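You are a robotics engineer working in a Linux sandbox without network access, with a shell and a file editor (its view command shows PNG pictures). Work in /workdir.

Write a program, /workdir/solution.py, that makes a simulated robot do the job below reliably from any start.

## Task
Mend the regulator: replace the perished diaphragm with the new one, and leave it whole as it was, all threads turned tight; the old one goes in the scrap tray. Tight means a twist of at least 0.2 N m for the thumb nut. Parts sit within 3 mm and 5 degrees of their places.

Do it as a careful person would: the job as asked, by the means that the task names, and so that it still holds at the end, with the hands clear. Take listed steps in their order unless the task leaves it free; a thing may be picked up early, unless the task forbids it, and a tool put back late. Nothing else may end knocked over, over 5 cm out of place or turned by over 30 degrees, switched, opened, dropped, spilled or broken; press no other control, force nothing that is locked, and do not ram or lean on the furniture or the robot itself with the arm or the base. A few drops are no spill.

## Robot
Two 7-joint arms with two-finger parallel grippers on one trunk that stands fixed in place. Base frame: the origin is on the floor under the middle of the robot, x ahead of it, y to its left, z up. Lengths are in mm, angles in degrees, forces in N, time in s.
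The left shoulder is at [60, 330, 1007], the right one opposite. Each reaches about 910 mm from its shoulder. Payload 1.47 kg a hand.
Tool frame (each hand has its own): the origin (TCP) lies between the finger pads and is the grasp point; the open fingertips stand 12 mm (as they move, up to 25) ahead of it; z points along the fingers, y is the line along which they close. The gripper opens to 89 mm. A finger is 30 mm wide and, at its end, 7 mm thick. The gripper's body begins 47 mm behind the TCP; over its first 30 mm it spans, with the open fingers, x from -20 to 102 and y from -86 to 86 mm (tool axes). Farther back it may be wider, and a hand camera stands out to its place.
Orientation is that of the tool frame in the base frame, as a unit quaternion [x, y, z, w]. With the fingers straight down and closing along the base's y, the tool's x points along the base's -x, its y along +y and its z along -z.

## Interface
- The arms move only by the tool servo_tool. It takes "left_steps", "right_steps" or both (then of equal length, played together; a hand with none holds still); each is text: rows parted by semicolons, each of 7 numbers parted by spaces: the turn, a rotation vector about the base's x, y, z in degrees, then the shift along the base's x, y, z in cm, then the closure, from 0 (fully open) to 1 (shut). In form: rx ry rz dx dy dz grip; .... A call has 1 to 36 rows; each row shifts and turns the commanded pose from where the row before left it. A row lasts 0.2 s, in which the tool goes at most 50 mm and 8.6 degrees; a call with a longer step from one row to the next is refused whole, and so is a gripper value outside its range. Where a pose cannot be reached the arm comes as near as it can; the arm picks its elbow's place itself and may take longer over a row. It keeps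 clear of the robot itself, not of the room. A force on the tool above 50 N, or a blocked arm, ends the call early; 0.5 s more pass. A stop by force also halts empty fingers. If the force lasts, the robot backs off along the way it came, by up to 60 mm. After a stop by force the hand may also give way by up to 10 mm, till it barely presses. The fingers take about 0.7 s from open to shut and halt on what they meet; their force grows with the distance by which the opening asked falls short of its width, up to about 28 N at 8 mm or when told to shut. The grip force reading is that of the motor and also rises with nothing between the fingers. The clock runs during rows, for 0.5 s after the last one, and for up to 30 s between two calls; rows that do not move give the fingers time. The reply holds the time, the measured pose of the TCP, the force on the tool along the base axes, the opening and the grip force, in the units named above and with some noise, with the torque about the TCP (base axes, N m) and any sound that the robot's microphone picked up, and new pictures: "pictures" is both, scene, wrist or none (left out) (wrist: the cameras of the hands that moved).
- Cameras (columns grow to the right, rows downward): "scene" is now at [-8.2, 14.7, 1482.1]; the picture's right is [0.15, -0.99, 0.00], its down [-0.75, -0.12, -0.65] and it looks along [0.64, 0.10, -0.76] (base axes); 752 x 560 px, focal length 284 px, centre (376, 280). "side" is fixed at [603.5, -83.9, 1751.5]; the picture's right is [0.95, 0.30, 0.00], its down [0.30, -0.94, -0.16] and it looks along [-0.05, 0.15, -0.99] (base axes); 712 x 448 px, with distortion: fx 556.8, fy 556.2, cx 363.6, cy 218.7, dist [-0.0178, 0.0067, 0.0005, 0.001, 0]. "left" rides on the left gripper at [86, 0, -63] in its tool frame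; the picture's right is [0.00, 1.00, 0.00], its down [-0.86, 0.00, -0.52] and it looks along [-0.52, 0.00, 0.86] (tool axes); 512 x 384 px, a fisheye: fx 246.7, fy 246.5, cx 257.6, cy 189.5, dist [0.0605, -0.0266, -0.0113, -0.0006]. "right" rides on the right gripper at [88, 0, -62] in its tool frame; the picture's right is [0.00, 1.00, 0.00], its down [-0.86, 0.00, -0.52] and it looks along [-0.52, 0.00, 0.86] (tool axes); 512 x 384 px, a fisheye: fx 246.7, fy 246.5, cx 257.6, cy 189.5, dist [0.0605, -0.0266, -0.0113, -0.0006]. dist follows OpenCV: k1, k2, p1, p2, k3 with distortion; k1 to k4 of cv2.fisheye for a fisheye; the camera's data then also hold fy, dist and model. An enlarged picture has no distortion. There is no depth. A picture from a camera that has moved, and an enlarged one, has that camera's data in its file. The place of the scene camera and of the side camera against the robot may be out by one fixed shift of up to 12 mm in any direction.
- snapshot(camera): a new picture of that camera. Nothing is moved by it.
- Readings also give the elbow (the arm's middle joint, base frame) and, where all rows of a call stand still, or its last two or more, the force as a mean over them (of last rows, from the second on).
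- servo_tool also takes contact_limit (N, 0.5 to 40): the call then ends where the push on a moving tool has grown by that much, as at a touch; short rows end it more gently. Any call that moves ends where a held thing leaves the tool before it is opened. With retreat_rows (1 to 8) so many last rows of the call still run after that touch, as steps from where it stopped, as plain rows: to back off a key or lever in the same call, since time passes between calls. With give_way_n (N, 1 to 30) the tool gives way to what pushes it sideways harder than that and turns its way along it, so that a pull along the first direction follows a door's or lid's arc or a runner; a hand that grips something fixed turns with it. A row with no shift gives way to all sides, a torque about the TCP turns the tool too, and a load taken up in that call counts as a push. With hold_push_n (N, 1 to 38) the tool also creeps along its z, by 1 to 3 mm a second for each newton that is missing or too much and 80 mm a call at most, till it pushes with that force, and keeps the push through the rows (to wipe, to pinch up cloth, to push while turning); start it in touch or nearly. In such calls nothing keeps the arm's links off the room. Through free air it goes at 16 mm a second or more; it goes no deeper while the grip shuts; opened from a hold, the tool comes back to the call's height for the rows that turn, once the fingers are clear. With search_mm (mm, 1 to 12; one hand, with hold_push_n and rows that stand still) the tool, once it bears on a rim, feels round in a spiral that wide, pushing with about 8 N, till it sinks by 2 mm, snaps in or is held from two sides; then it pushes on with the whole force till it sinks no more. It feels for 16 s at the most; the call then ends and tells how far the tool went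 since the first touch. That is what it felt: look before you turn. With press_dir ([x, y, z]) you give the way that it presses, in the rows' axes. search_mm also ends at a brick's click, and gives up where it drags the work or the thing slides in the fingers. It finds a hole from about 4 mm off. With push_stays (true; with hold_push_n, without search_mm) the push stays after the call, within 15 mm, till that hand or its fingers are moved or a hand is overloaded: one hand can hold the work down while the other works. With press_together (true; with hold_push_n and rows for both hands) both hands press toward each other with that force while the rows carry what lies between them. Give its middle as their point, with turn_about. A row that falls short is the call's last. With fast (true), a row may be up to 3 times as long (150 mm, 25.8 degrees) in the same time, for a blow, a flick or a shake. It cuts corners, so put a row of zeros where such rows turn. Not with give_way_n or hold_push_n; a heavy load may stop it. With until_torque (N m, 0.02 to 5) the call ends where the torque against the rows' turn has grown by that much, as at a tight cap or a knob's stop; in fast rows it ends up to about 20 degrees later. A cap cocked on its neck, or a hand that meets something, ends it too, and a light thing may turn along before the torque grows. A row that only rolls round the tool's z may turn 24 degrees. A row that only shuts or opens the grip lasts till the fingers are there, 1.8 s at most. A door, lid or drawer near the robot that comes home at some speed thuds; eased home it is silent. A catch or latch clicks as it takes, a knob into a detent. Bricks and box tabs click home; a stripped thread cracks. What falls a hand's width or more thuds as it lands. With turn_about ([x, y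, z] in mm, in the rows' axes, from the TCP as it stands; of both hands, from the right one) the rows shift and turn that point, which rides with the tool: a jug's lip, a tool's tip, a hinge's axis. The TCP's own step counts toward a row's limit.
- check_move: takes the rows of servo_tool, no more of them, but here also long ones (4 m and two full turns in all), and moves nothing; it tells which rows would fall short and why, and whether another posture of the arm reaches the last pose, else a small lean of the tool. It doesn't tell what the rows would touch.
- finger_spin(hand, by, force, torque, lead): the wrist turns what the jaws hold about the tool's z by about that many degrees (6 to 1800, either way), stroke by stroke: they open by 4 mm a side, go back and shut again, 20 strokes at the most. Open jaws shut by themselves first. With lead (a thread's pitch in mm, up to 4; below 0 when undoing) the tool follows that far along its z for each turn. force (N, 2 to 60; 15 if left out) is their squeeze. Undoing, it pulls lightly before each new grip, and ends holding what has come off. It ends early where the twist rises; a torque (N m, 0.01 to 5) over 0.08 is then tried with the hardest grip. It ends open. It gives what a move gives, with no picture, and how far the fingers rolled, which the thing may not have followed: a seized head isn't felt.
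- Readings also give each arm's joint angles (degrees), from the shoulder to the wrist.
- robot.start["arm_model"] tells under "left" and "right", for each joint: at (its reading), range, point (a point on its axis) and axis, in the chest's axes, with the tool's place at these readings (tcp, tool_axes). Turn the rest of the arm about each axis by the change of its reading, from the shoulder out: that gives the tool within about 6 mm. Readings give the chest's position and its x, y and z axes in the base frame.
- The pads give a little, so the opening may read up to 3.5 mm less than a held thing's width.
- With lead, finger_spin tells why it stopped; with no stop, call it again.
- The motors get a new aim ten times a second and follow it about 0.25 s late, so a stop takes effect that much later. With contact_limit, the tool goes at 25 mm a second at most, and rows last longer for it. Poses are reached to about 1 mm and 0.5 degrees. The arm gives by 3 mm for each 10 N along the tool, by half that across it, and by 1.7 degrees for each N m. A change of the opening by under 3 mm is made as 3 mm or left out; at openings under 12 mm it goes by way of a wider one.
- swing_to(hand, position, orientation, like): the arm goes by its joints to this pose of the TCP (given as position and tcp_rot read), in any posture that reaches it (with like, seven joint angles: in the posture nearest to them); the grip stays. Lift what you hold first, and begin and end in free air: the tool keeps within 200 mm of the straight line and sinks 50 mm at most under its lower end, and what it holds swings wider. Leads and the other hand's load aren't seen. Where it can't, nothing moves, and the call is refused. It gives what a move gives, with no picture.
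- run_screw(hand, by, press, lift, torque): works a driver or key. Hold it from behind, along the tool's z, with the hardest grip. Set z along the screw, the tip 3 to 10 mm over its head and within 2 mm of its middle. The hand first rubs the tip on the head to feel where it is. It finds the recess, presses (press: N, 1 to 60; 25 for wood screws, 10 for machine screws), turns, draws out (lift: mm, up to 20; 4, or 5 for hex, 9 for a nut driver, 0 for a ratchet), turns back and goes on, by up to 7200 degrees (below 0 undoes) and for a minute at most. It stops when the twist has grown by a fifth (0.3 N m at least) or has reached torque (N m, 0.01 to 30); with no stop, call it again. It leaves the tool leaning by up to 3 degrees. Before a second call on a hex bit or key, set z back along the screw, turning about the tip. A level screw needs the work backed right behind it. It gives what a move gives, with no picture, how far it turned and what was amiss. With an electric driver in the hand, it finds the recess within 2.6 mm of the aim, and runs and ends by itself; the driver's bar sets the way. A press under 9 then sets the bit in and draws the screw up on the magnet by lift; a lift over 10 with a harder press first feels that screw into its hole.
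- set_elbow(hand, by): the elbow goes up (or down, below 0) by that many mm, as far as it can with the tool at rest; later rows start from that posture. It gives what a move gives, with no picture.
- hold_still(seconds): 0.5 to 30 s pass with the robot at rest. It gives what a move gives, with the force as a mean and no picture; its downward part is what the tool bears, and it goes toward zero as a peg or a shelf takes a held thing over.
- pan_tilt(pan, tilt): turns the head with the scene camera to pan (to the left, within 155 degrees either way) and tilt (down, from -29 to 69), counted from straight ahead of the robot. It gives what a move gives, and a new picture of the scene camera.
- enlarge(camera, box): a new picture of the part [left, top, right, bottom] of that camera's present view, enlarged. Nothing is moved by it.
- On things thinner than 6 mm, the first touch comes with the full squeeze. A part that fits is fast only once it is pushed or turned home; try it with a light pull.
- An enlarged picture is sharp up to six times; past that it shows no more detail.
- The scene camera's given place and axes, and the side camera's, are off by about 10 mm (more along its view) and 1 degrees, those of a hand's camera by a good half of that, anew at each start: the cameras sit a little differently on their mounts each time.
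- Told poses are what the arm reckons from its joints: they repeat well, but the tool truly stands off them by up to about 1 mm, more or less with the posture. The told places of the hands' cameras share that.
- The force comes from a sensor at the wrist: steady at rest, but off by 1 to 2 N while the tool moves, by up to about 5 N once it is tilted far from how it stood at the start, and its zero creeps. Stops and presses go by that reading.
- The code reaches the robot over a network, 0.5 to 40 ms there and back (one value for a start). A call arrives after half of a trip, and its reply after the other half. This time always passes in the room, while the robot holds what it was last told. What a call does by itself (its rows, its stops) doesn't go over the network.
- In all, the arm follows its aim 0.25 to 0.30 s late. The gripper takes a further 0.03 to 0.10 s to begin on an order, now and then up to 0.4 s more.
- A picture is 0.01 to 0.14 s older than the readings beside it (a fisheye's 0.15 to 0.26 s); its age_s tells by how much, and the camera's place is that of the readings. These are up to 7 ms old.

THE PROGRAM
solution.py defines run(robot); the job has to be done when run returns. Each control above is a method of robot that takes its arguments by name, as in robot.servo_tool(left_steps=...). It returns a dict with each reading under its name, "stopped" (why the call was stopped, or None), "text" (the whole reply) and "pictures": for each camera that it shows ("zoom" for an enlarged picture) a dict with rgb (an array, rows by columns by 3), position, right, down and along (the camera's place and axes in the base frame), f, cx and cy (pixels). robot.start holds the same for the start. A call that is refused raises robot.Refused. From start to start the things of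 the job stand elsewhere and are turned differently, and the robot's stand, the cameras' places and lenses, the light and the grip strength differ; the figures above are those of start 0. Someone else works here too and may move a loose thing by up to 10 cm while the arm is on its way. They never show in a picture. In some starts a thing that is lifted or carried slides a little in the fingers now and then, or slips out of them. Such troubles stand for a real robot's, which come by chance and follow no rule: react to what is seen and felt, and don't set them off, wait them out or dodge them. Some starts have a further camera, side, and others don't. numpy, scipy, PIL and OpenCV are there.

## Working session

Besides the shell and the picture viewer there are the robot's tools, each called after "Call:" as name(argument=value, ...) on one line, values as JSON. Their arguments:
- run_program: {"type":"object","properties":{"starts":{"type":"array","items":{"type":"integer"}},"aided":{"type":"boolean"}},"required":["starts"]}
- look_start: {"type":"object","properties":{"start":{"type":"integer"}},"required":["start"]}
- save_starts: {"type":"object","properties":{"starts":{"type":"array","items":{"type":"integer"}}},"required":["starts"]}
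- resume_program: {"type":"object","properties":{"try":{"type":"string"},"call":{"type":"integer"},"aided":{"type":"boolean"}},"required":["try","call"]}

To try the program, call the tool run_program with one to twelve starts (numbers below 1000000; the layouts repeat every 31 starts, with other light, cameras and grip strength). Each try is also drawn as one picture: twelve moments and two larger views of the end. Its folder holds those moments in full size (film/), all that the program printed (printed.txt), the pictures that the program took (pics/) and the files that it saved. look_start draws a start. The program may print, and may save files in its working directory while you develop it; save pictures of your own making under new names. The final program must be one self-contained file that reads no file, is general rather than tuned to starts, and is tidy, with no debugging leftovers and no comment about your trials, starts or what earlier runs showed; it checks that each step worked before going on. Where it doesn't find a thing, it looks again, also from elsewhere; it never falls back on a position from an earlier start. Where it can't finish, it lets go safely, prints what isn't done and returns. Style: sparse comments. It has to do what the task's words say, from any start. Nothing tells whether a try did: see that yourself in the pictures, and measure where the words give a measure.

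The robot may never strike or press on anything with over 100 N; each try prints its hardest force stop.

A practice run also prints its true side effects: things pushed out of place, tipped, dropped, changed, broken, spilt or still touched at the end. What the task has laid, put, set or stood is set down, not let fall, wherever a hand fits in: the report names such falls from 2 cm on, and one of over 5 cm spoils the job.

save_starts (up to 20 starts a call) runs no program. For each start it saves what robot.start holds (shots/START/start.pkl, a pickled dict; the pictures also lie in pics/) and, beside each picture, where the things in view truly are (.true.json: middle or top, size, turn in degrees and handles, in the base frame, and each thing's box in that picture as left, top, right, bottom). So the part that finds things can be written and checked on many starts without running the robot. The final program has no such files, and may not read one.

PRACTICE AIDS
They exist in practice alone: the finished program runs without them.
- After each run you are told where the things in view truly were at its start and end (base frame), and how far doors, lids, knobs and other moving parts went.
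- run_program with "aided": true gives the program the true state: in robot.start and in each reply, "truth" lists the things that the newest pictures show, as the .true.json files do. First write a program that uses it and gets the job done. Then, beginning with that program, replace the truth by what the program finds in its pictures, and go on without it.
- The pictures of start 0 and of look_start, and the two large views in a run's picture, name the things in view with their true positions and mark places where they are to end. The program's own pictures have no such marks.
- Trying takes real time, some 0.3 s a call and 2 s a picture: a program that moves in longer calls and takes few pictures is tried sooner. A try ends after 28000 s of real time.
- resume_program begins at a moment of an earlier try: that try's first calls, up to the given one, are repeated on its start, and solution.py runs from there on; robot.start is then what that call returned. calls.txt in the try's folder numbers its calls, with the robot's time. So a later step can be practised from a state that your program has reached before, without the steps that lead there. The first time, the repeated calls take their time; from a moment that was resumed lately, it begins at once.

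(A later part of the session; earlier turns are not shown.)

```bash
cd /workdir && cat src/a_geom.py src/b_shapes.py src/c_vision.py
```

```text
"""Replaces the diaphragm of the water regulator."""
import math
from collections import namedtuple
from functools import cached_property, lru_cache
from itertools import cycle

import cv2
import numpy as np
from scipy.optimize import least_squares
from scipy.spatial.transform import Rotation

UP = np.array([0., 0., 1.])


class Trouble(Exception):
    """A step did not go as it should."""


# Poses are 4 x 4 matrices in mm; angles are in degrees.

def pose(at=(0, 0, 0), turn=(0, 0, 0)):
    m = np.eye(4)
    m[:3, :3] = Rotation.from_rotvec(np.array(turn, float), degrees=True).as_matrix()
    m[:3, 3] = at
    return m


def flat(at, yaw=0.):
    return pose(at, (0, 0, yaw))


def hand_pose(at, yaw, lean=0.):
    """Fingers down; at yaw 0 the hand camera is on the robot's side, and a lean raises it."""
    return flat(at, yaw) @ pose(turn=(0, 180 + lean, 0))


def place_of(m):
    return m[:3, 3].copy()


def shifted(m, by):
    return pose(by) @ m


def turned(m, turn, about=None):
    about = place_of(m) if about is None else np.asarray(about)
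    return pose(about, turn) @ pose(-about) @ m


def backed_off(tool, by):
    return tool @ pose((0, 0, -by))


def apply(m, points):
    return np.asarray(points, float) @ m[:3, :3].T + m[:3, 3]


def inverse(m):
    return np.linalg.inv(m)


def turn_between(a, b):
    return Rotation.from_matrix(b[:3, :3] @ a[:3, :3].T).as_rotvec(degrees=True)


def wrap(angle, period=360):
    return (angle + period / 2) % period - period / 2


def yaw_of(m):
    return math.degrees(math.atan2(m[1, 0], m[0, 0]))


def hand_yaw(m):
    return np.degrees(np.arctan2(-m[..., 0, 1], m[..., 1, 1]))


def tilt_of(m):
    return math.degrees(math.acos(np.clip(m[2, 2], -1, 1)))


def heading(yaw):
    return np.array([math.cos(math.radians(yaw)), math.sin(math.radians(yaw)), 0.])


def apart(a, b):
    return float(np.linalg.norm(np.asarray(a)[:2] - np.asarray(b)[:2]))


def circle(count):
    angles = np.linspace(0, 2 * np.pi, count, endpoint=False)
    return np.c_[np.cos(angles), np.sin(angles), np.zeros(count)]


class Shape:
    """Convex prisms, and the points that show as edges; those with a normal show only on the contour."""

    def __init__(self):
        self.points, self.tangents, self.normals = np.zeros((3, 0, 3))
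        self.solids, self.corners = [], []

    def _edges(self, points, heights, tangents, normals=(0, 0, 0)):
        for z in heights:
            self.points = np.vstack([self.points, points + UP * z])
            self.tangents = np.vstack([self.tangents, np.broadcast_to(tangents, points.shape)])
            self.normals = np.vstack([self.normals, np.broadcast_to(normals, points.shape)])
        return self

    def ring(self, radius, *heights, x=0.):
        out = circle(int(24 + 2 * radius))
        return self._edges(out * radius + [x, 0, 0], heights, np.cross(UP, out))

    def contour(self, radius, low, high):
        return self._edges(circle(48) * radius, np.arange(low, high, 0.8), UP, circle(48))

    def outline(self, corners, *heights, skip=4.):
        corners = np.c_[corners, np.zeros(len(corners))]
        for a, b in zip(corners, np.roll(corners, -1, 0)):
            length = np.linalg.norm(b - a)
            steps = np.linspace(skip, length - skip, int(length / 2.5))[:, None]
            self._edges(a + steps * (b - a) / length, heights, (b - a) / length)
        return self

    def prism(self, corners, low, high):
        corners = np.array(corners, float)
        normals = (np.roll(corners, -1, 0) - corners)[:, ::-1] * [1, -1]
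        normals /= np.linalg.norm(normals, axis=1)[:, None]
        sides = np.c_[normals, np.zeros(len(normals)), (normals * corners).sum(1)]
        self.solids.append(np.vstack([sides, [0, 0, 1, high], [0, 0, -1, -low]]))
        self.corners.append(np.vstack([np.c_[corners, np.full(len(corners), z)] for z in (low, high)]))
        return self

    def cylinder(self, radius, low, high, x=0.):
        return self.prism(circle(24)[:, :2] * radius * 1.008 + [x, 0], low, high)

    def add(self, other, at=np.eye(4)):
        self.points = np.vstack([self.points, apply(at, other.points)])
        self.corners += [apply(at, corners) for corners in other.corners]
        self.tangents = np.vstack([self.tangents, other.tangents @ at[:3, :3].T])
        self.normals = np.vstack([self.normals, other.normals @ at[:3, :3].T])
        for planes in other.solids:
            normals = planes[:, :3] @ at[:3, :3].T
            self.solids.append(np.c_[normals, planes[:, 3] + normals @ at[:3, 3]])
        return self

    def narrowed(self, factor):
        shape, scale = Shape(), np.array([1, factor, 1])
        shape.points, shape.tangents, shape.normals = self.points * scale, self.tangents * scale, self.normals
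        shape.solids = [planes / [*scale, 1] for planes in self.solids]
        return shape

    def lowest(self, at):
        return apply(at, np.vstack(self.corners))[:, 2].min()

    def hides(self, eye, points):
        hidden = np.zeros(len(points), bool)
        for planes in self.solids:
            inside = planes[:, 3] - 0.25 - points @ planes[:, :3].T
            rate = (eye - points) @ planes[:, :3].T + 1e-9
            t = inside / rate
            enter = np.where(rate < 0, t, 0).max(1)
            leave = np.where(rate > 0, t, 1).min(1)
            hidden |= enter < leave
        return hidden

    def gaps(self, points):
        """How far each point stays from the solids; heights are well known, so a gap on top counts fourfold."""
        return np.min([((points @ planes[:, :3].T - planes[:, 3]) * (1 + 3 * np.maximum(planes[:, 2], 0) ** 2)).max(1)
                       for planes in self.solids], 0)

    def gap(self, points):
        return self.gaps(points).min()


def box(x0, x1, y0, y1):
    return [(x1, y0), (x1, y1), (x0, y1), (x0, y0)]


# The parts, each with its foot at z = 0.
FLANGE = 8.
TRAY_FLOOR = 4.
STUD_X = 44.
OCTAGON = [(57, -11.3), (57, 11.3), (16.2, 32), (-16.2, 32), (-57, 11.3), (-57, -11.3), (-16.2, -32), (16.2, -32)]
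NUT = Shape().ring(12.25, 16).ring(3.25, 16).cylinder(13, 6, 16).cylinder(6.7, 0, 6)
NUT_ALL_ROUND = (Shape().ring(12.25, 16).ring(12.55, 6.1).contour(12.8, 7.5, 15).cylinder(12.2, 6.3, 16)
                 .ring(3.25, 0, 16).ring(6.5, 0, 5.9).contour(6.6, 1.2, 5.5).cylinder(6.3, 0, 6.3))
COVER = (Shape().outline(OCTAGON, 0, FLANGE).prism(OCTAGON, 0, FLANGE)
         .ring(3.5, FLANGE, x=STUD_X).ring(3.5, FLANGE, x=-STUD_X)
         .ring(17, 24).cylinder(17, FLANGE, 24).ring(14, 28).cylinder(14, 24, 28))
COVER_ALL_ROUND = Shape().add(COVER).ring(3.5, 0, x=STUD_X).ring(3.5, 0, x=-STUD_X).ring(9.6, 0)
DIAPHRAGM = (Shape().ring(25.5, 1, 4.4).ring(21.9, 4.9).cylinder(25.5, 1, 2.5)
             .ring(10.1, 5.7).cylinder(10, 0, 5.7).ring(5.5, 22).cylinder(6, 0, 21))
TRAY = (Shape().outline(box(-65, 65, -55, 55), 28, skip=12).outline(box(-62, 62, -52, 52), 28, skip=12)
        .prism(box(-65, -59, -55, 55), 0, 28).prism(box(59, 65, -55, 55), 0, 28)
        .prism(box(-65, 65, -55, -49), 0, 28).prism(box(-65, 65, 49, 55), 0, 28)
        .prism(box(-65, 65, -55, 55), 0, TRAY_FLOOR))

# The regulator and what is round it, from the middle of the face on which the cover rests; x points to the inlet.
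SEAT_HEIGHT = 60.
BOARD_TOP = -42.
RECESS_DEPTH = 5.
STUD_TOP = 17.8
PITCH = 1.
WHOLE = Shape().add(COVER).add(NUT, pose((STUD_X, 0, FLANGE))).add(NUT, pose((-STUD_X, 0, FLANGE)))
BOARD = Shape().prism(box(-89.5, 110.5, -50, 50), -SEAT_HEIGHT, BOARD_TOP)
PIPES = Shape().prism(box(-68, 90, -14, 14), BOARD_TOP, -12)
BODY = (Shape().add(BOARD).add(PIPES).prism(OCTAGON, BOARD_TOP, 0)
        .cylinder(4, 0, STUD_TOP, x=STUD_X).cylinder(4, 0, STUD_TOP, x=-STUD_X))
CARDS = Shape().add(Shape().prism(box(0, 200, -900, 900), -100, 400), pose((0, 0, -SEAT_HEIGHT), (0, 18, 0)))
CARDS_BEHIND = 112.
WORK_AREA = np.array([(-190, -700), (150, 410)])

FULL_WIDTH = 89.


def tip_ahead(width):
    return float(np.interp(width, [0, 12, 26, 40, 60, FULL_WIDTH], [24.2, 25, 24.9, 24, 20.9, 12]))


def finger_boxes(width):
    """The fingers as boxes (x0, x1, y0, y1, z0, z1) in the tool frame."""
    tip, half, boxes = tip_ahead(width), width / 2, []
    for thick, z0, z1 in ((8, tip - 14, tip), (15, tip - 34, tip - 14), (32, tip - 48, tip - 34), (52, -65, tip - 48)):
        boxes += [(-15.5, 15.5, half - 0.7, half + thick, z0, z1), (-15.5, 15.5, -half - thick, 0.7 - half, z0, z1)]
    return boxes


def fingers(width):
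    shape = Shape()
    for x0, x1, y0, y1, z0, z1 in finger_boxes(width):
        shape.prism(box(x0 - 0.5, x1 + 0.5, y0, y1), z0, z1 + 1)
    return shape


@lru_cache
def hand_points(width):
    """Points on the fingers, the palm, the wrist and the camera, closer together toward the tips."""
    rest = [(-25, 30, -55, 55, -100, -42), (-45, 45, -60, 60, -300, -100), (60, 104, -18, 18, -120, -47)]
    points = []
    for bounds in np.reshape(finger_boxes(width) + rest, (-1, 3, 2)):
        spacing = 4 + 0.12 * (tip_ahead(width) - bounds[2, 1])
        lines = [np.linspace(low, high, 2 + int((high - low) / spacing)) for low, high in bounds]
        cells = np.stack(np.meshgrid(*lines), -1).reshape(-1, 3)
        points.append(cells[((cells == bounds[:, 0]) | (cells == bounds[:, 1])).any(1)])
    return np.vstack(points)


# Colours as log(red / green), log(blue / green), once the bench's paint is brought to its own.
TINTS = {'bench': (-0.09, -0.25), 'grey': (0.01, -0.05), 'dun': (0.09, -0.17), 'wood': (0.26, -0.42),
         'brass': (0.21, -0.8), 'blue': (-0.33, 0.38), 'red': (0.9, -0.22)}


class View:
    """A picture and its camera; mount corrects the camera's told place."""

    def __init__(self, picture, mount=None):
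        self.picture = picture
        self.rgb = picture['rgb']
        self.told = np.eye(4)
        self.told[:3] = np.array([picture[k] for k in ('right', 'down', 'along', 'position')]).T
        self.mount = np.eye(4) if mount is None else mount
        self.fingers, self.lookalikes = Shape(), Shape()

    @property
    def camera(self):
        return self.told @ self.mount

    @property
    def eye(self):
        return place_of(self.camera)

    @cached_property
    def lab(self):
        return cv2.GaussianBlur(cv2.cvtColor(self.rgb.astype(np.float32) / 255, cv2.COLOR_RGB2Lab), (0, 0), 1.0)

    @cached_property
    def tints(self):
        """For each pixel, 1 in the layer of the nearest tint."""
        level = np.log(cv2.GaussianBlur(self.rgb.astype(np.float32), (0, 0), 1.0) + 8)
        ratio = level[..., [0, 2]] - level[..., [1]]
        green = -ratio.mean(2)
        paint = (green > 0.11) & (green < 0.28) & (ratio[..., 0] < 0) & (ratio[..., 1] > -0.45)
        if paint.mean() > 0.02:
            ratio += TINTS['bench'] - np.median(ratio[paint], 0)
        nearest = np.linalg.norm(ratio[:, :, None] - list(TINTS.values()), axis=3).argmin(2)
        return {name: (nearest == i).astype(np.float32) for i, name in enumerate(TINTS)}

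    def tinted(self, points, **weights):
        pixels = self.pixels(points)
        layer = sum(weight * self.tints[name] for name, weight in weights.items())
        beyond = self.eye + 1.2 * (points.reshape(-1, 3) - self.eye)
        hidden = self.fingers.hides(self.eye, beyond) | self.lookalikes.hides(self.eye, beyond)
        return sample(layer, pixels) * (self.shows(pixels) & ~hidden.reshape(points.shape[:-1]))

    def pixels(self, points, camera=None):
        camera = self.camera if camera is None else camera
        x, y, z = np.moveaxis((np.asarray(points, float) - camera[:3, 3]) @ camera[:3, :3], -1, 0)
        p = self.picture
        if p.get('model') == 'fisheye':
            r = np.hypot(x, y) + 1e-9
            angle = np.minimum(np.arctan2(r, z), 1.4)
            scale = angle * np.polyval([*p['dist'][::-1], 1], angle ** 2) / r
        else:
            scale = 1 / np.maximum(z, 1e-3)
        return np.stack([p['f'] * x * scale + p['cx'] - 0.5,
                         p.get('fy', p['f']) * y * scale + p['cy'] - 0.5], -1)

    def shows(self, pixels, margin=2):
        size = np.array(self.rgb.shape[1::-1])
        return ((pixels > margin) & (pixels < size - 1 - margin)).all(-1)

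    def pixels_per_mm(self, point):
        return self.picture['f'] / np.linalg.norm(point - self.eye)

    def edges(self, shape, at):
        """The shape's visible edge points, their pixels and their normals in the picture."""
        points = apply(at, shape.points)
        pixels = self.pixels(points)
        along = self.pixels(apply(at, shape.points + 0.1 * shape.tangents)) - pixels
        normals = along[:, ::-1] * [1, -1] / (np.linalg.norm(along, axis=1)[:, None] + 1e-9)
        seen = self.shows(pixels) & ~self.fingers.hides(self.eye, points)
        eye = apply(inverse(at), self.eye)
        seen &= ~shape.hides(eye, shape.points)
        seen &= np.abs(((eye - shape.points) * shape.normals).sum(1)) < 0.065 * np.linalg.norm(eye[:2])
        return shape.points[seen], pixels[seen], normals[seen]

    def nearest_edges(self, pixels, normals, window):
        """Offset and contrast of the strongest colour step along each normal."""
        steps = np.arange(-math.ceil(window) - 2, math.ceil(window) + 2.1, 0.5)
        profile = sample(self.lab, pixels[:, None] + normals[:, None] * steps[:, None])
        slope = np.linalg.norm(profile[:, 4:] - profile[:, :-4], axis=2) / 2
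        steps = steps[2:-2]
        peak = np.zeros_like(slope)
        peak[:, 1:-1] = slope[:, 1:-1] * ((slope[:, 1:-1] >= slope[:, :-2]) & (slope[:, 1:-1] >= slope[:, 2:]))
        best = np.clip((peak * np.exp(-0.5 * (steps / window) ** 2)).argmax(1), 1, len(steps) - 2)
        rows = np.arange(len(best))
        a, b, c = (slope[rows, best + k] for k in (-1, 0, 1))
        fine = np.clip(0.5 * (a - c) / np.minimum(a - 2 * b + c, -1e-6), -1, 1)
        return steps[best] + 0.5 * fine, peak[rows, best]


def sample(image, pixels):
    return cv2.remap(image, pixels.astype(np.float32), None, cv2.INTER_LINEAR, borderMode=cv2.BORDER_REPLICATE)


def nudged(m, change, axes):
    """m shifted and turned about its own origin by six numbers given along axes."""
    return shifted(turned(m, axes @ change[3:]), axes @ change[:3])


def fit(shape, start, views, freedom, windows=(2.5, 1.2, 0.7), axes=np.eye(3), mount_freedom=(0,) * 6):
    """Fits a shape's pose, and perhaps the camera mount, to the edges in the views.

    freedom tells how far each of the six numbers may be off. Returns the pose and the
    share of the visible edge points that lie on an edge of the pictures.
    """
    spread = np.array([*freedom, *mount_freedom], float)
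    free = spread > 0
    mount = views[0].mount

    def unpack(x):
        change = np.zeros(12)
        change[free] = x * spread[free]
        return nudged(start, change[:6], axes), mount @ pose(change[6:9], change[9:])

    def misses(x):
        at, new_mount = unpack(x)
        return np.concatenate([((view.pixels(apply(at, points), view.told @ new_mount) - goals) * normals).sum(1)
                               for view, points, goals, normals in matches])

    x, at, support = np.zeros(free.sum()), start, 0.
    for window in windows:
        matches, contrast = [], []
        for view in views:
            points, pixels, normals = view.edges(shape, at)
            if len(points) < 20:
                return start, 0.
            scale = view.pixels_per_mm(place_of(at))
            offsets, strength = view.nearest_edges(pixels, normals, max(window * scale, 2.))
            matches.append((view, points, pixels + normals * offsets[:, None], normals / scale))
            contrast.append(strength)
        contrast = np.concatenate(contrast)
        weight = np.clip((contrast - 0.5) / 2.5, 0, 1)
        for _ in range(3):
            trust = weight / np.sqrt(1 + (misses(x) / (0.25 * window)) ** 2) / 0.5
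            x = least_squares(lambda x: np.r_[misses(x) * trust, x], x, method='lm', max_nfev=60).x
        at, new_mount = unpack(x)
        for view in views:
            view.mount = new_mount
        support = float(np.mean((np.abs(misses(x)) < 0.5) & (contrast > 1.2)))
    return at, support


def scan(shape, guesses, view, radius, step=1.):
    """Slides each guess about horizontally; returns the pose that lies best on edges."""
    scale = view.pixels_per_mm(place_of(guesses[0]))
    blur = max(0.5 * step * scale, 0.6)
    smooth = cv2.GaussianBlur(view.lab, (0, 0), blur)
    gy, gx = np.gradient(smooth, axis=(0, 1))
    tensor = np.dstack([(gx * gx).sum(2), (gx * gy).sum(2), (gy * gy).sum(2)]) * (1 + blur ** 2)
    line = np.arange(-radius, radius + step / 2, step)
    shifts = np.array([(x, y, 0) for x in line for y in line if math.hypot(x, y) <= radius + step])
    best, best_score = guesses[0], -1.
    for guess in guesses:
        points, _, n = view.edges(shape, guess)
        if len(points) < 20:
            continue
        pixels = view.pixels(apply(guess, points) + shifts[:, None])
        xx, xy, yy = np.moveaxis(sample(tensor, pixels), -1, 0)
        across = xx * n[:, 0] ** 2 + 2 * xy * n[:, 0] * n[:, 1] + yy * n[:, 1] ** 2
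        score = (across ** 2 / (xx + yy + 1e-6) / (xx + yy + 20) * view.shows(pixels)).mean(1)
        if score.max() > best_score:
            best, best_score = shifted(guess, shifts[score.argmax()]), score.max()
    return best


def grid(centre, half, cell):
    line = np.arange(-half, half + cell / 2, cell)
    return centre + np.stack(np.meshgrid(line, line, [0], indexing='ij'), -1)[:, :, 0]


def disc_mean(values, inner, outer):
    line = np.arange(-int(outer), int(outer) + 1)
    radius = np.hypot(line, line[:, None])
    kernel = ((radius >= inner) & (radius <= outer)).astype(np.float32)
    return cv2.filter2D(values, -1, kernel / kernel.sum(), borderType=cv2.BORDER_CONSTANT)


def sightings(view, part, centre, half):
    """Rough poses of the part, at the height of centre, by its colour; the likeliest comes first."""
    points = grid(centre + UP * part.waist, half + 2 * part.radius, part.radius / 10)
    own = view.tinted(points, **part.tints)
    around = view.tinted(points, bench=1, **{k: 0.5 for k in ('wood', 'blue') if k not in part.tints})
    score = disc_mean(own, 0, 9) * disc_mean(around, 13, 18) * (1 - disc_mean(own, 13, 18))
    found = []
    while score.max() > 0.03 and len(found) < 4:
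        distance = np.linalg.norm(points - points[np.unravel_index(score.argmax(), score.shape)], axis=2)
        cells = points[(distance < 1.2 * part.radius) & (own > 0.5)]
        score[distance < 2.1 * part.radius] = 0
        if len(cells) > 5:
            x, y = np.linalg.eigh(np.cov(cells[:, :2].T))[1][:, 1]
            found.append(flat(cells.mean(0) - UP * part.waist, math.degrees(math.atan2(y, x))))
    return found


def locate(view, shape, guess, freedom, radius=9, depths=(0,), yaws=(0,)):
    """Searches round the guess, also along the line of sight, and fits the best match."""
    ray = place_of(guess) - view.eye
    guesses = [turned(shifted(guess, ray / ray[2] * depth), UP * yaw) for depth in depths for yaw in yaws]
    return fit(shape, scan(shape, guesses, view, radius), [view], freedom)


def colour_share(view, part, at):
    """How much of the part's visible face has the part's colour."""
    points = apply(at, circle(36) * min(0.65 * part.radius, 24) + UP * part.waist)[None]
    return view.tinted(points, **part.tints).sum() / max(view.tinted(points, **dict.fromkeys(TINTS, 1)).sum(), 1)


def silhouette_scores(view, part, poses, centre, middles):
    """How well the part's colour fills its silhouette, for each turn in poses and each of the middles."""
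    distance = np.linalg.norm(centre - view.eye)
    ahead = (centre - view.eye) / distance
    axes = np.linalg.svd([ahead])[2][1:]
    cell = part.radius / 14

    def cells(points):
        return (points - view.eye) @ axes.T * (distance / cell / ((points - view.eye) @ ahead))[:, None]

    spots = cells(middles)
    half = int(np.abs(spots).max()) + 2
    line = cell * np.arange(-half - 20, half + 21)
    points = centre + line[None, :, None] * axes[0] + line[:, None, None] * axes[1]
    signed = view.tinted(points, **{name: part.tints.get(name, -0.5) for name in TINTS}).astype(np.float32)
    scores = []
    for m in poses:
        mask = np.zeros((41, 41), np.uint8)
        for corners in part.coloured:
            outline = 16 * (cells(centre + (corners - UP * part.waist) @ m[:3, :3].T) + 20)
            cv2.fillConvexPoly(mask, cv2.convexHull(outline.astype(np.int32)), 255, cv2.LINE_AA, 4)
        filled = cv2.matchTemplate(signed, (cv2.GaussianBlur(mask, (0, 0), 0.7) / np.float32(255)) ** 6, cv2.TM_CCORR)
        scores.append(sample(filled, spots.reshape(-1, round(len(spots) ** (1 / 3)), 2) + half).ravel())
    return np.array(scores) / (np.pi * 14 ** 2)


def silhouette_poses(views, part, centre):
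    """The poses, however the part may lie, that best fill its patches of colour in the views."""
    spins = (0,) if part.is_round else range(0, 180, 12)
    poses = np.array([flat((0, 0, 0), azimuth) @ pose(turn=(0, tilt, 0)) @ flat((0, 0, 0), spin)
                      for tilt in range(0, 181, 15) for spin in spins
                      for azimuth in np.linspace(0, 360, 1 + int(24 * math.sin(math.radians(tilt))), endpoint=False)])
    for tried, reach, count in ((poses[::len(poses) // 60], 36, 25), (poses, 3 + part.radius / 4, 11)):
        offsets = np.stack(np.meshgrid(*[np.linspace(-reach, reach, count)] * 3), -1).reshape(-1, 3)
        scores = sum(silhouette_scores(view, part, tried, centre, centre + offsets) for view in views)
        scores -= (offsets ** 2).sum(1) / 70 ** 2
        middles = centre + offsets[scores.argmax(1)]
        centre = middles[scores.max(1).argmax()]
    best, scores = [], scores.max(1)
    for index in np.argsort(-scores - (np.abs(poses[:, 2, 2]) > 0.999)):
        m = poses[index]
        if len(best) < 30 and scores[index] > 0.15 and all(m[:3, 2] @ other[:3, 2] < 0.98 for other in best):
            best.append(shifted(m, middles[index] - part.middle(m)))
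    return best


def best_pose(views, part, rough):
    """The part's pose near a rough one, standing or not, from two views; also how well it fits."""
    mount, tilt = views[0].mount, 10 if part.grips else 0

    def refined(guess):
        for view in views:
            view.mount = mount
        at, support = fit(part.all_round, guess, views, (4, 4, 4, tilt, tilt, 0 if part.is_round else 6),
                          (4, 2.5, 1.2, 0.7), guess[:3, :3], (1.5, 0, 0, 0, 0, 0))
        return at, support * min(1., max(colour_share(view, part, at) for view in views) / 0.6)

    def merit(found):
        """A pose that explains more edges counts for more."""
        at, support = found
        return support + max(support - 0.4, 0) * sum(len(view.edges(part.all_round, at)[0]) for view in views)

    yaws = (0,) if part.is_round else range(0, 180, 5)
    guesses = [scan(part.shape, [flat(place_of(rough), yaw) for yaw in yaws], views[0], 36, 1 + part.radius / 60)]
    if part.grips:
        guesses += silhouette_poses(views, part, part.middle(rough))
    best = []
    for keep in (4, 3, 2, 1):
        best = sorted([*best, *map(refined, guesses)], key=merit, reverse=True)[:keep]
        if keep == 4: DEV.log('   hypotheses', [(round(tilt_of(at)), round(float(s), 2)) for at, s in best])  #D
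        guesses = [at for at, _ in best]
        if keep > 2 and part.grips:
            guesses += [at @ pose(UP * 2 * part.disc, (180, 0, 0)) for at in guesses]
    return best[0]
```

```bash
cd /workdir && cat src/d_arm.py src/e_plan.py
```

```text
WRIST_BEHIND, WRIST_ASIDE, ARM_LENGTH = 247., 76., 648.
WORK_POSTURE = (20, 25, 0, 100, 0, 75, -80)
REST_POSTURE = (-20, -38, 15, 127, 9, 90, -158)


class Arm:
    """Tracks one arm's commanded pose (aim) and measured pose (at)."""

    def __init__(self, robot, side):
        self.robot, self.side = robot, side
        self.sign = 1 if side == 'left' else -1
        self.shoulder = np.array([60., 330. * self.sign, 1007.])
        self.read(robot.start)
        self.aim = self.at
        self.opening = self.width
        self.lens = robot.start['pictures'][side]
        self.camera_in_tool = inverse(self.at) @ View(self.lens).told
        self.mount = np.eye(4)
        self.seat = None
        self.held = self.in_hand = self.held_width = None

    def read(self, reply):
        self.at = np.eye(4)
        self.at[:3, :3] = Rotation.from_quat(reply[f'{self.side}_tcp_rot']).as_matrix()
        self.at[:3, 3] = reply[f'{self.side}_position']
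        self.width = reply[f'{self.side}_width']
        self.force = np.array(reply[f'{self.side}_force'])
        self.joints = reply[f'{self.side}_joint angles']
        self.stopped = reply['stopped'] or ''
        self.fell_short = 'out of reach' in reply['text']

    def take(self, reply):
        """Reads the reply to a move, and notices a lost load."""
        self.read(reply)
        if self.stopped or self.fell_short:
            self.aim = self.at
        if self.held and (self.width < self.held_width - 5 or 'left the tool' in self.stopped):
            part, self.held = self.held, None
            part.at, part.astray = self.at @ self.in_hand, True
            raise Trouble(f'the {part.name} slipped out of the fingers')

    def wrist_yaw(self, tools):
        return (self.sign * hand_yaw(tools) + 30) % 360 - 30

    def wrist_turns_to(self, tools):
        """The wrist's stop lies where the hand camera points back at the shoulder."""
        wrist = tools[..., :3, 3] - WRIST_BEHIND * tools[..., :3, 2] - self.shoulder
        inward = np.degrees(np.arctan2(-self.sign * wrist[..., 1], wrist[..., 0]))
        yaws = self.wrist_yaw(tools)
        return (yaws > np.clip(28 - inward, -20, 29)) & (yaws < 280)

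    def yaw_along(self, yaw):
        """Of the two hand yaws along that line, the one that suits the wrist."""
        return 115 * self.sign + wrap(yaw - 115 * self.sign, 180)

    def reaches(self, tools, spare=0.):
        along = tools[..., :3, 2]
        wrist = tools[..., :3, 3] - WRIST_BEHIND * along - self.shoulder
        ahead = (wrist * along).sum(-1)
        aside = np.sqrt((wrist ** 2).sum(-1) - ahead ** 2)
        return np.hypot(ahead, aside - WRIST_ASIDE) < ARM_LENGTH - spare

    def drawn_in(self, tool, spare=3.):
        """The nearest pose toward the shoulder that the arm reaches."""
        for share in np.linspace(0, 0.5, 200):
            nearer = shifted(tool, (self.shoulder - place_of(tool)) * [share, share, 0])
            if self.reaches(nearer, spare):
                break
        return nearer

    def swing(self, goal, posture):
        reply = self.robot.swing_to(hand=self.side, position=place_of(goal).tolist(), like=list(posture),
                                    orientation=Rotation.from_matrix(goal[:3, :3]).as_quat().tolist())
        self.aim = goal
        self.take(reply)
        if self.stopped:
            raise Trouble(f'the {self.side} arm was {self.stopped}')

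    def draw_elbow_in(self):
        """Keeps the elbow within the width of the shoulders, since a wall may stand beside the robot."""
        self.swing(self.at, REST_POSTURE)

    def rest(self):
        self.swing(hand_pose((350, 320 * self.sign, 1100), 30 * self.sign), REST_POSTURE)

    def follow(self, steps, **options):
        """Plays (pose, opening) steps, one to a row; tells whether all were played."""
        for first in range(0, len(steps), 36):
            aim, rows = self.aim, []
            for goal, opening in steps[first:first + 36]:
                # The robot keeps two decimals of a row, so the aim is tracked with just those.
                row = np.round([*turn_between(aim, goal), *(place_of(goal) - place_of(aim)) / 10,
                                np.clip(1 - opening / FULL_WIDTH, 0, 1)], 2)
                aim = shifted(turned(aim, row[:3]), 10 * row[3:6])
                rows.append(' '.join(f'{value:.2f}' for value in row))
            reply = self.robot.servo_tool(**{f'{self.side}_steps': '; '.join(rows)}, **options)
            self.aim, self.opening = aim, opening
            self.take(reply)
            if self.stopped or self.fell_short:
                return False
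        return True

    def line(self, goals, step, turn=8., opening=None, start=None):
        steps = []
        start = self.aim if start is None else start
        opening = self.opening if opening is None else opening
        for goal in goals:
            shift, rotation = place_of(goal) - place_of(start), turn_between(start, goal)
            count = max(1, math.ceil(max(np.linalg.norm(shift) / step, np.linalg.norm(rotation) / turn)))
            steps += [(shifted(turned(start, rotation * k), shift * k), opening)
                      for k in np.arange(1, count + 1) / count]
            start = goal
        return steps

    def move(self, *goals, opening=None, step=None):
        """Moves through free air and comes to rest."""
        steps = self.line(goals, step or (25 if self.held else 45), opening=None if self.held else opening)
        self.follow(steps + steps[-1:] * 2)
        if self.stopped or np.linalg.norm(place_of(self.at) - place_of(goals[-1])) > 6:
            self.aim = self.at
            raise Trouble(f'the {self.side} arm did not get to its goal')
        # Part of each miss is a lasting offset of the command: allow for it from here on.
        miss = place_of(self.at) - place_of(self.aim)
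        self.aim = shifted(turned(self.aim, 0.4 * turn_between(self.aim, self.at)), 0.4 * miss)

    def settle(self, goal):
        for _ in range(4):
            self.move(goal)
            if apart(place_of(self.at), place_of(goal)) < 0.3:
                break

    def raised(self, tool, height):
        return self.drawn_in(shifted(tool, UP * max(height - tool[2, 3], 0)))

    def travel(self, goal, height, opening=None):
        """Moves to the goal, keeping above that height on the way across."""
        leaning = min(tilt_of(self.aim), tilt_of(goal)) < 170
        start, end = (self.raised(tool, height + 45 * leaning) for tool in (self.aim, goal))
        if opening is not None and self.aim[2, 3] < height - 3:
            self.move(start)
        way = [start, end, goal]
        yaws = self.wrist_yaw(np.array([start, end]))
        if np.ptp(yaws) > (60 if leaning else 140):
            way.insert(1, self.drawn_in(hand_pose((place_of(start) + place_of(end)) / 2, self.sign * yaws.mean())))
        self.move(*way, opening=opening)

    def feel(self, goal, limit=3., step=2.):
        """Moves slowly toward the goal; tells whether it touched something on the way."""
        start = self.aim
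        steps = self.line([goal], step)
        if self.follow(steps + steps[-1:], contact_limit=limit):
            return False
        if 'line' in self.stopped:
            way = place_of(goal) - place_of(start)
            self.aim = shifted(goal, way * (place_of(self.at) - place_of(goal)).dot(way) / way.dot(way))
        return True

    def press(self, force, **options):
        """Pushes along the fingers; then sets the commanded pose, which the push leaves open, to the true one."""
        self.follow([(self.aim, self.opening)] * 3, hold_push_n=force, **options)
        self.swing(self.at, self.joints)

    def jaws(self, opening):
        self.held = None
        self.follow([(self.aim, opening)])

    def regrip(self, goal, opening):
        """The steps that open the fingers, go to the goal and shut them."""
        back = self.line([goal], 1.2, 22.6, opening)
        return [(self.aim, opening)] + back + back[-1:] + [(goal, 0.)]

    def stroke(self, start, end, opening, turn, **options):
        """Takes a new grip at start and turns to end; tells whether it got there."""
        ahead = self.line([end], 1.2, turn, 0., start)
        return self.follow(self.regrip(start, opening) + ahead + ahead[-1:], **options)

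    def eased(self, tool):
        """The pose shifted a little the way that the hand is pushed sideways."""
        return shifted(tool, np.clip(0.08 * self.force, -0.6, 0.6) * [1, 1, 0])

    def look(self, point=None, size=None):
        """A picture from the hand: all that it sees, or a square of that size round the point."""
        if point is None:
            picture = self.robot.snapshot(camera=self.side)['pictures'][self.side]
        else:
            camera = self.at @ self.camera_in_tool @ self.mount
            half = np.clip(0.5 * size * self.lens['f'] / np.linalg.norm(point - place_of(camera)), 45, 170)
            bounds = np.array(self.lens['rgb'].shape[1::-1])
            centre = np.clip(View(self.lens).pixels(point, camera), half, bounds - half)
            frame = [int(v) for v in (*(centre - half), *(centre + half))]
            picture = self.robot.enlarge(camera=self.side, box=frame)['pictures']['zoom']
        view = View(picture, self.mount)
        view.fingers.add(fingers(self.width), self.at)
        DEV.picture(self, view)  #D
        return view


# How far the fingertips may stand beside and past the point that they grip.
BITES = ((0, 8), (0, 4), (-6, 6), (6, 6), (-6, 4), (6, 4), (-11, 4), (11, 4))
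SEARCH_CENTRE = (650., 0., 800.)
Grasp = namedtuple('Grasp', 'tool width square cost')


class Part:
    """A loose thing. Its colour shows at the height waist; grips are (width, height), the usual one first."""

    def __init__(self, name, shape, tints, radius, waist, grips=(), all_round=None, is_round=True, soft=False):
        self.name, self.shape, self.tints = name, shape, tints
        self.radius, self.waist, self.grips = radius, waist, grips
        self.is_round, self.soft = is_round, soft
        self.height = shape.points[:, 2].max()
        self.disc = max(shape.corners, key=lambda corners: corners[:, 0].max())[:, 2].mean()
        self.all_round = all_round or shape
        self.coloured = shape.corners
        self.at = None
        self.astray = self.undisturbed = False
        self.homes, self.axes, self.tried = {}, {}, []
        self.twist = 0.

    def middle(self, at=None):
        return apply(self.at if at is None else at, UP * self.waist)

    @cached_property
    def holds(self):
        """Tool poses on the part, with their widths and costs; the first is the square one."""
        ways = [(hand_pose(UP * height, 0, lean) @ pose((aside, 0, depth - tip_ahead(width))), width,
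                 10 + 0.5 * abs(lean) + abs(aside) + abs(depth - 8) + 15 * rank)
                for rank, (width, height) in enumerate(self.grips)
                for lean in wrap(np.arange(0, 360, 10)) for aside, depth in BITES]
        tools, widths, costs = (np.array(column) for column in zip(*ways))
        costs[0] = 0
        return tools, widths, costs

    @property
    def width(self):
        return self.grips[0][0]

    @property
    def hold(self):
        """The TCP's height over the foot in the square grasp."""
        return self.holds[0][0, 2, 3]

    def landing(self, in_hand, width):
        """How badly the part, held so, can be stood up on the origin, and the tool pose for it at yaw 0."""
        options = []
        for lean in range(-55, 56, 5):
            tool = hand_pose((0, 0, 0), 0, lean)
            at = tool @ in_hand
            foot = self.shape.lowest(at)
            low = min(foot, (hand_points(width) @ tool[2, :3]).min() - 1)
            cost = tilt_of(at) + 3 * (foot - low) + 0.2 * abs(lean)
            options.append((cost, shifted(tool, -np.array([*self.middle(at)[:2], low]))))
        return min(options, key=lambda option: option[0])


class Workplace:
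    """What is known of the things, and how a hand can get at them."""

    def __init__(self):
        self.nuts = [Part('thumb nut', NUT, {'brass': 1}, 13, 12, [(26, 11), (26, 7.5)], NUT_ALL_ROUND)
                     for _ in range(2)]
        self.cover = Part('cover', COVER, {'blue': 1}, 57, 10, [(34, 19), (64, 4)], COVER_ALL_ROUND, is_round=False)
        self.old, self.new = (Part(name, DIAPHRAGM, tints, 25.5, 5, [(12, 17), (51, 3)], soft=True) for name, tints in
                              (('old diaphragm', {'dun': 1, 'grey': 0.7}), ('new diaphragm', {'red': 1})))
        self.new.coloured = Shape().cylinder(25.5, 1, 4.4).corners
        self.tray = Part('scrap tray', TRAY, {'grey': 1, 'dun': 1}, 80, 18, is_round=False)
        self.things = [*self.nuts, self.cover, self.old, self.new, self.tray]
        self.seat = flat(SEARCH_CENTRE, 90)

    @property
    def bench(self):
        return self.seat[2, 3] - SEAT_HEIGHT

    @property
    def clear(self):
        """The TCP's height at which a held part passes over the regulator."""
        return self.seat[2, 3] + 70

    def on_bench(self, point):
        return np.array([point[0], point[1], self.bench])

    def in_work_area(self, point):
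        offset = (point - place_of(self.seat))[:2]
        return ((offset > WORK_AREA[0]) & (offset < WORK_AREA[1])).all()

    def home(self, part, arm):
        """The part's place in the regulator as that arm's camera measures it."""
        if arm in part.homes:
            return part.homes[arm]
        if part in self.nuts:
            return arm.seat @ pose((STUD_X * (1 - 2 * self.nuts.index(part)), 0, FLANGE))
        return arm.seat @ pose(UP * (0 if part is self.cover else -RECESS_DEPTH))

    def on_regulator(self, point):
        return BOARD.gap(apply(inverse(self.seat), [self.on_bench(point) + UP])) < 0

    def on_stud(self, at):
        x, y, z = apply(inverse(self.seat), place_of(at))
        return math.hypot(abs(x) - STUD_X, y) < 6 and z > -4 and tilt_of(at) < 15

    def in_tray(self, at):
        x, y, z = apply(inverse(self.tray.at), place_of(at))
        return abs(x) < 50 and abs(y) < 40 and z < 30

    def at_rest(self, part, at):
        """The measured pose, set level if it nearly is, and onto the surface that it nearly touches."""
        middle, tilt = part.middle(at), tilt_of(at)
        if abs(wrap(tilt, 180)) < 5 + 60 / part.radius:
            yaw = yaw_of(self.seat if part.is_round else at)
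            at = flat(middle, yaw) @ pose(turn=(180 * (tilt > 90), 0, 0)) @ pose(UP * -part.waist)
        elif part.is_round:
            at = flat(place_of(at), math.degrees(math.atan2(at[1, 2], at[0, 2]))) @ pose(turn=(0, tilt, 0))
        if self.on_regulator(middle):
            level = self.seat[2, 3] + BOARD_TOP
        else:
            level = self.bench + TRAY_FLOOR * (part is not self.tray and not self.tray.astray and self.in_tray(at))
        gap = part.shape.lowest(at) - level
        return shifted(at, UP * -gap) if gap < 5 else at

    def cards(self, behind=0.):
        ahead = wrap(yaw_of(self.seat) - 90, 180)
        return Shape().add(CARDS, flat(place_of(self.seat), ahead) @ pose((max(CARDS_BEHIND, behind), 0, 0)))

    def others(self, part):
        return [other for other in self.things if other is not part and other.at is not None and not other.astray]

    def obstacles(self, part, at):
        shape = self.cards(at[0, 3] + part.radius - self.seat[0, 3]).add(BODY, self.seat)
        for other in self.others(part):
            shape.add(other.shape, other.at)
        return shape

    def grasp(self, arm, part, at, square=False, anyhow=False):
        """The best way for that arm to take the part at that pose, or None; anyhow takes it as if it stood upright."""
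        if part in self.nuts and self.on_stud(at):
            tool = hand_pose(apply(at, UP * part.hold), arm.yaw_along(yaw_of(self.seat)))
            return Grasp(tool, part.width, True, 0) if arm.reaches(shifted(tool, UP * 10)) else None
        holds, widths, costs = (column[:1 if square else None] for column in part.holds)
        spins = np.arange(0, 360, 15)
        frame = flat(part.middle(at) - UP * part.waist, yaw_of(at)) if anyhow else at
        tools = np.array([frame @ flat((0, 0, 0), spin) for spin in spins])[:, None] @ holds
        lean = np.degrees(np.arccos(np.clip(-tools[..., 2, 2], -1, 1)))
        roll = np.degrees(np.arcsin(np.clip(np.abs(tools[..., 2, 1]), 0, 1)))
        costs = costs + 0.05 * np.abs(arm.wrist_yaw(tools) - 90) + 0.2 * lean + 0.7 * roll
        if not part.is_round:
            costs += 0.15 * np.abs(wrap(spins, 180))[:, None]
        for failed in part.tried:
            costs += 8 * ((tools[..., :3, :3] * failed[:3, :3]).sum((2, 3)) > 2.85)
        costs[(lean > 58) | (roll > 30) | ~arm.wrist_turns_to(tools) | ~arm.reaches(shifted(tools, UP * 25))] = np.inf
        obstacles, best = self.obstacles(part, at), None
        for spin, hold in zip(*np.unravel_index(np.argsort(costs, axis=None), costs.shape)):
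            cost, tool, width = costs[spin, hold], tools[spin, hold], widths[hold]
            if cost >= (best.cost if best else np.inf):
                break
            points = apply(backed_off(tool, tip_ahead(width + 12) - tip_ahead(width)), hand_points(width + 12))
            room = 4 * (points[:, 2].min() - self.bench)
            if room > 2.5 and part.shape.gap(apply(inverse(at), points)) > 2.5:
                room = min(room, obstacles.gap(points), 12)
                if room > 2.5:
                    cost += (12 - room) * (1 + 5 * len(part.tried))
                    cost += part.landing(inverse(tool) @ at, width)[0] if hold and not anyhow else 0
                    if not best or cost < best.cost:
                        best = Grasp(tool, width, hold == 0 and tilt_of(at) < 1, cost)
        return best

    def placing(self, arm, part, spot, in_hand, width):
        """A tool pose that stands the held part on the spot with room round the hand, or None."""
        base = part.landing(in_hand, width)[1]
        if part.is_round:
            yaws = [arm.sign * yaw for yaw in sorted(range(30, 280, 15), key=lambda yaw: abs(yaw - 90))]
        else:
            yaws = [arm.yaw_along(yaw_of(spot) - yaw_of(base @ in_hand))]
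        obstacles = self.obstacles(part, spot)
        for yaw in yaws:
            tool = flat(place_of(spot), yaw) @ base
            if arm.reaches(shifted(tool, UP * 35), 4) and obstacles.gap(apply(tool, hand_points(width + 12))) > 9:
                return tool
        return None
```

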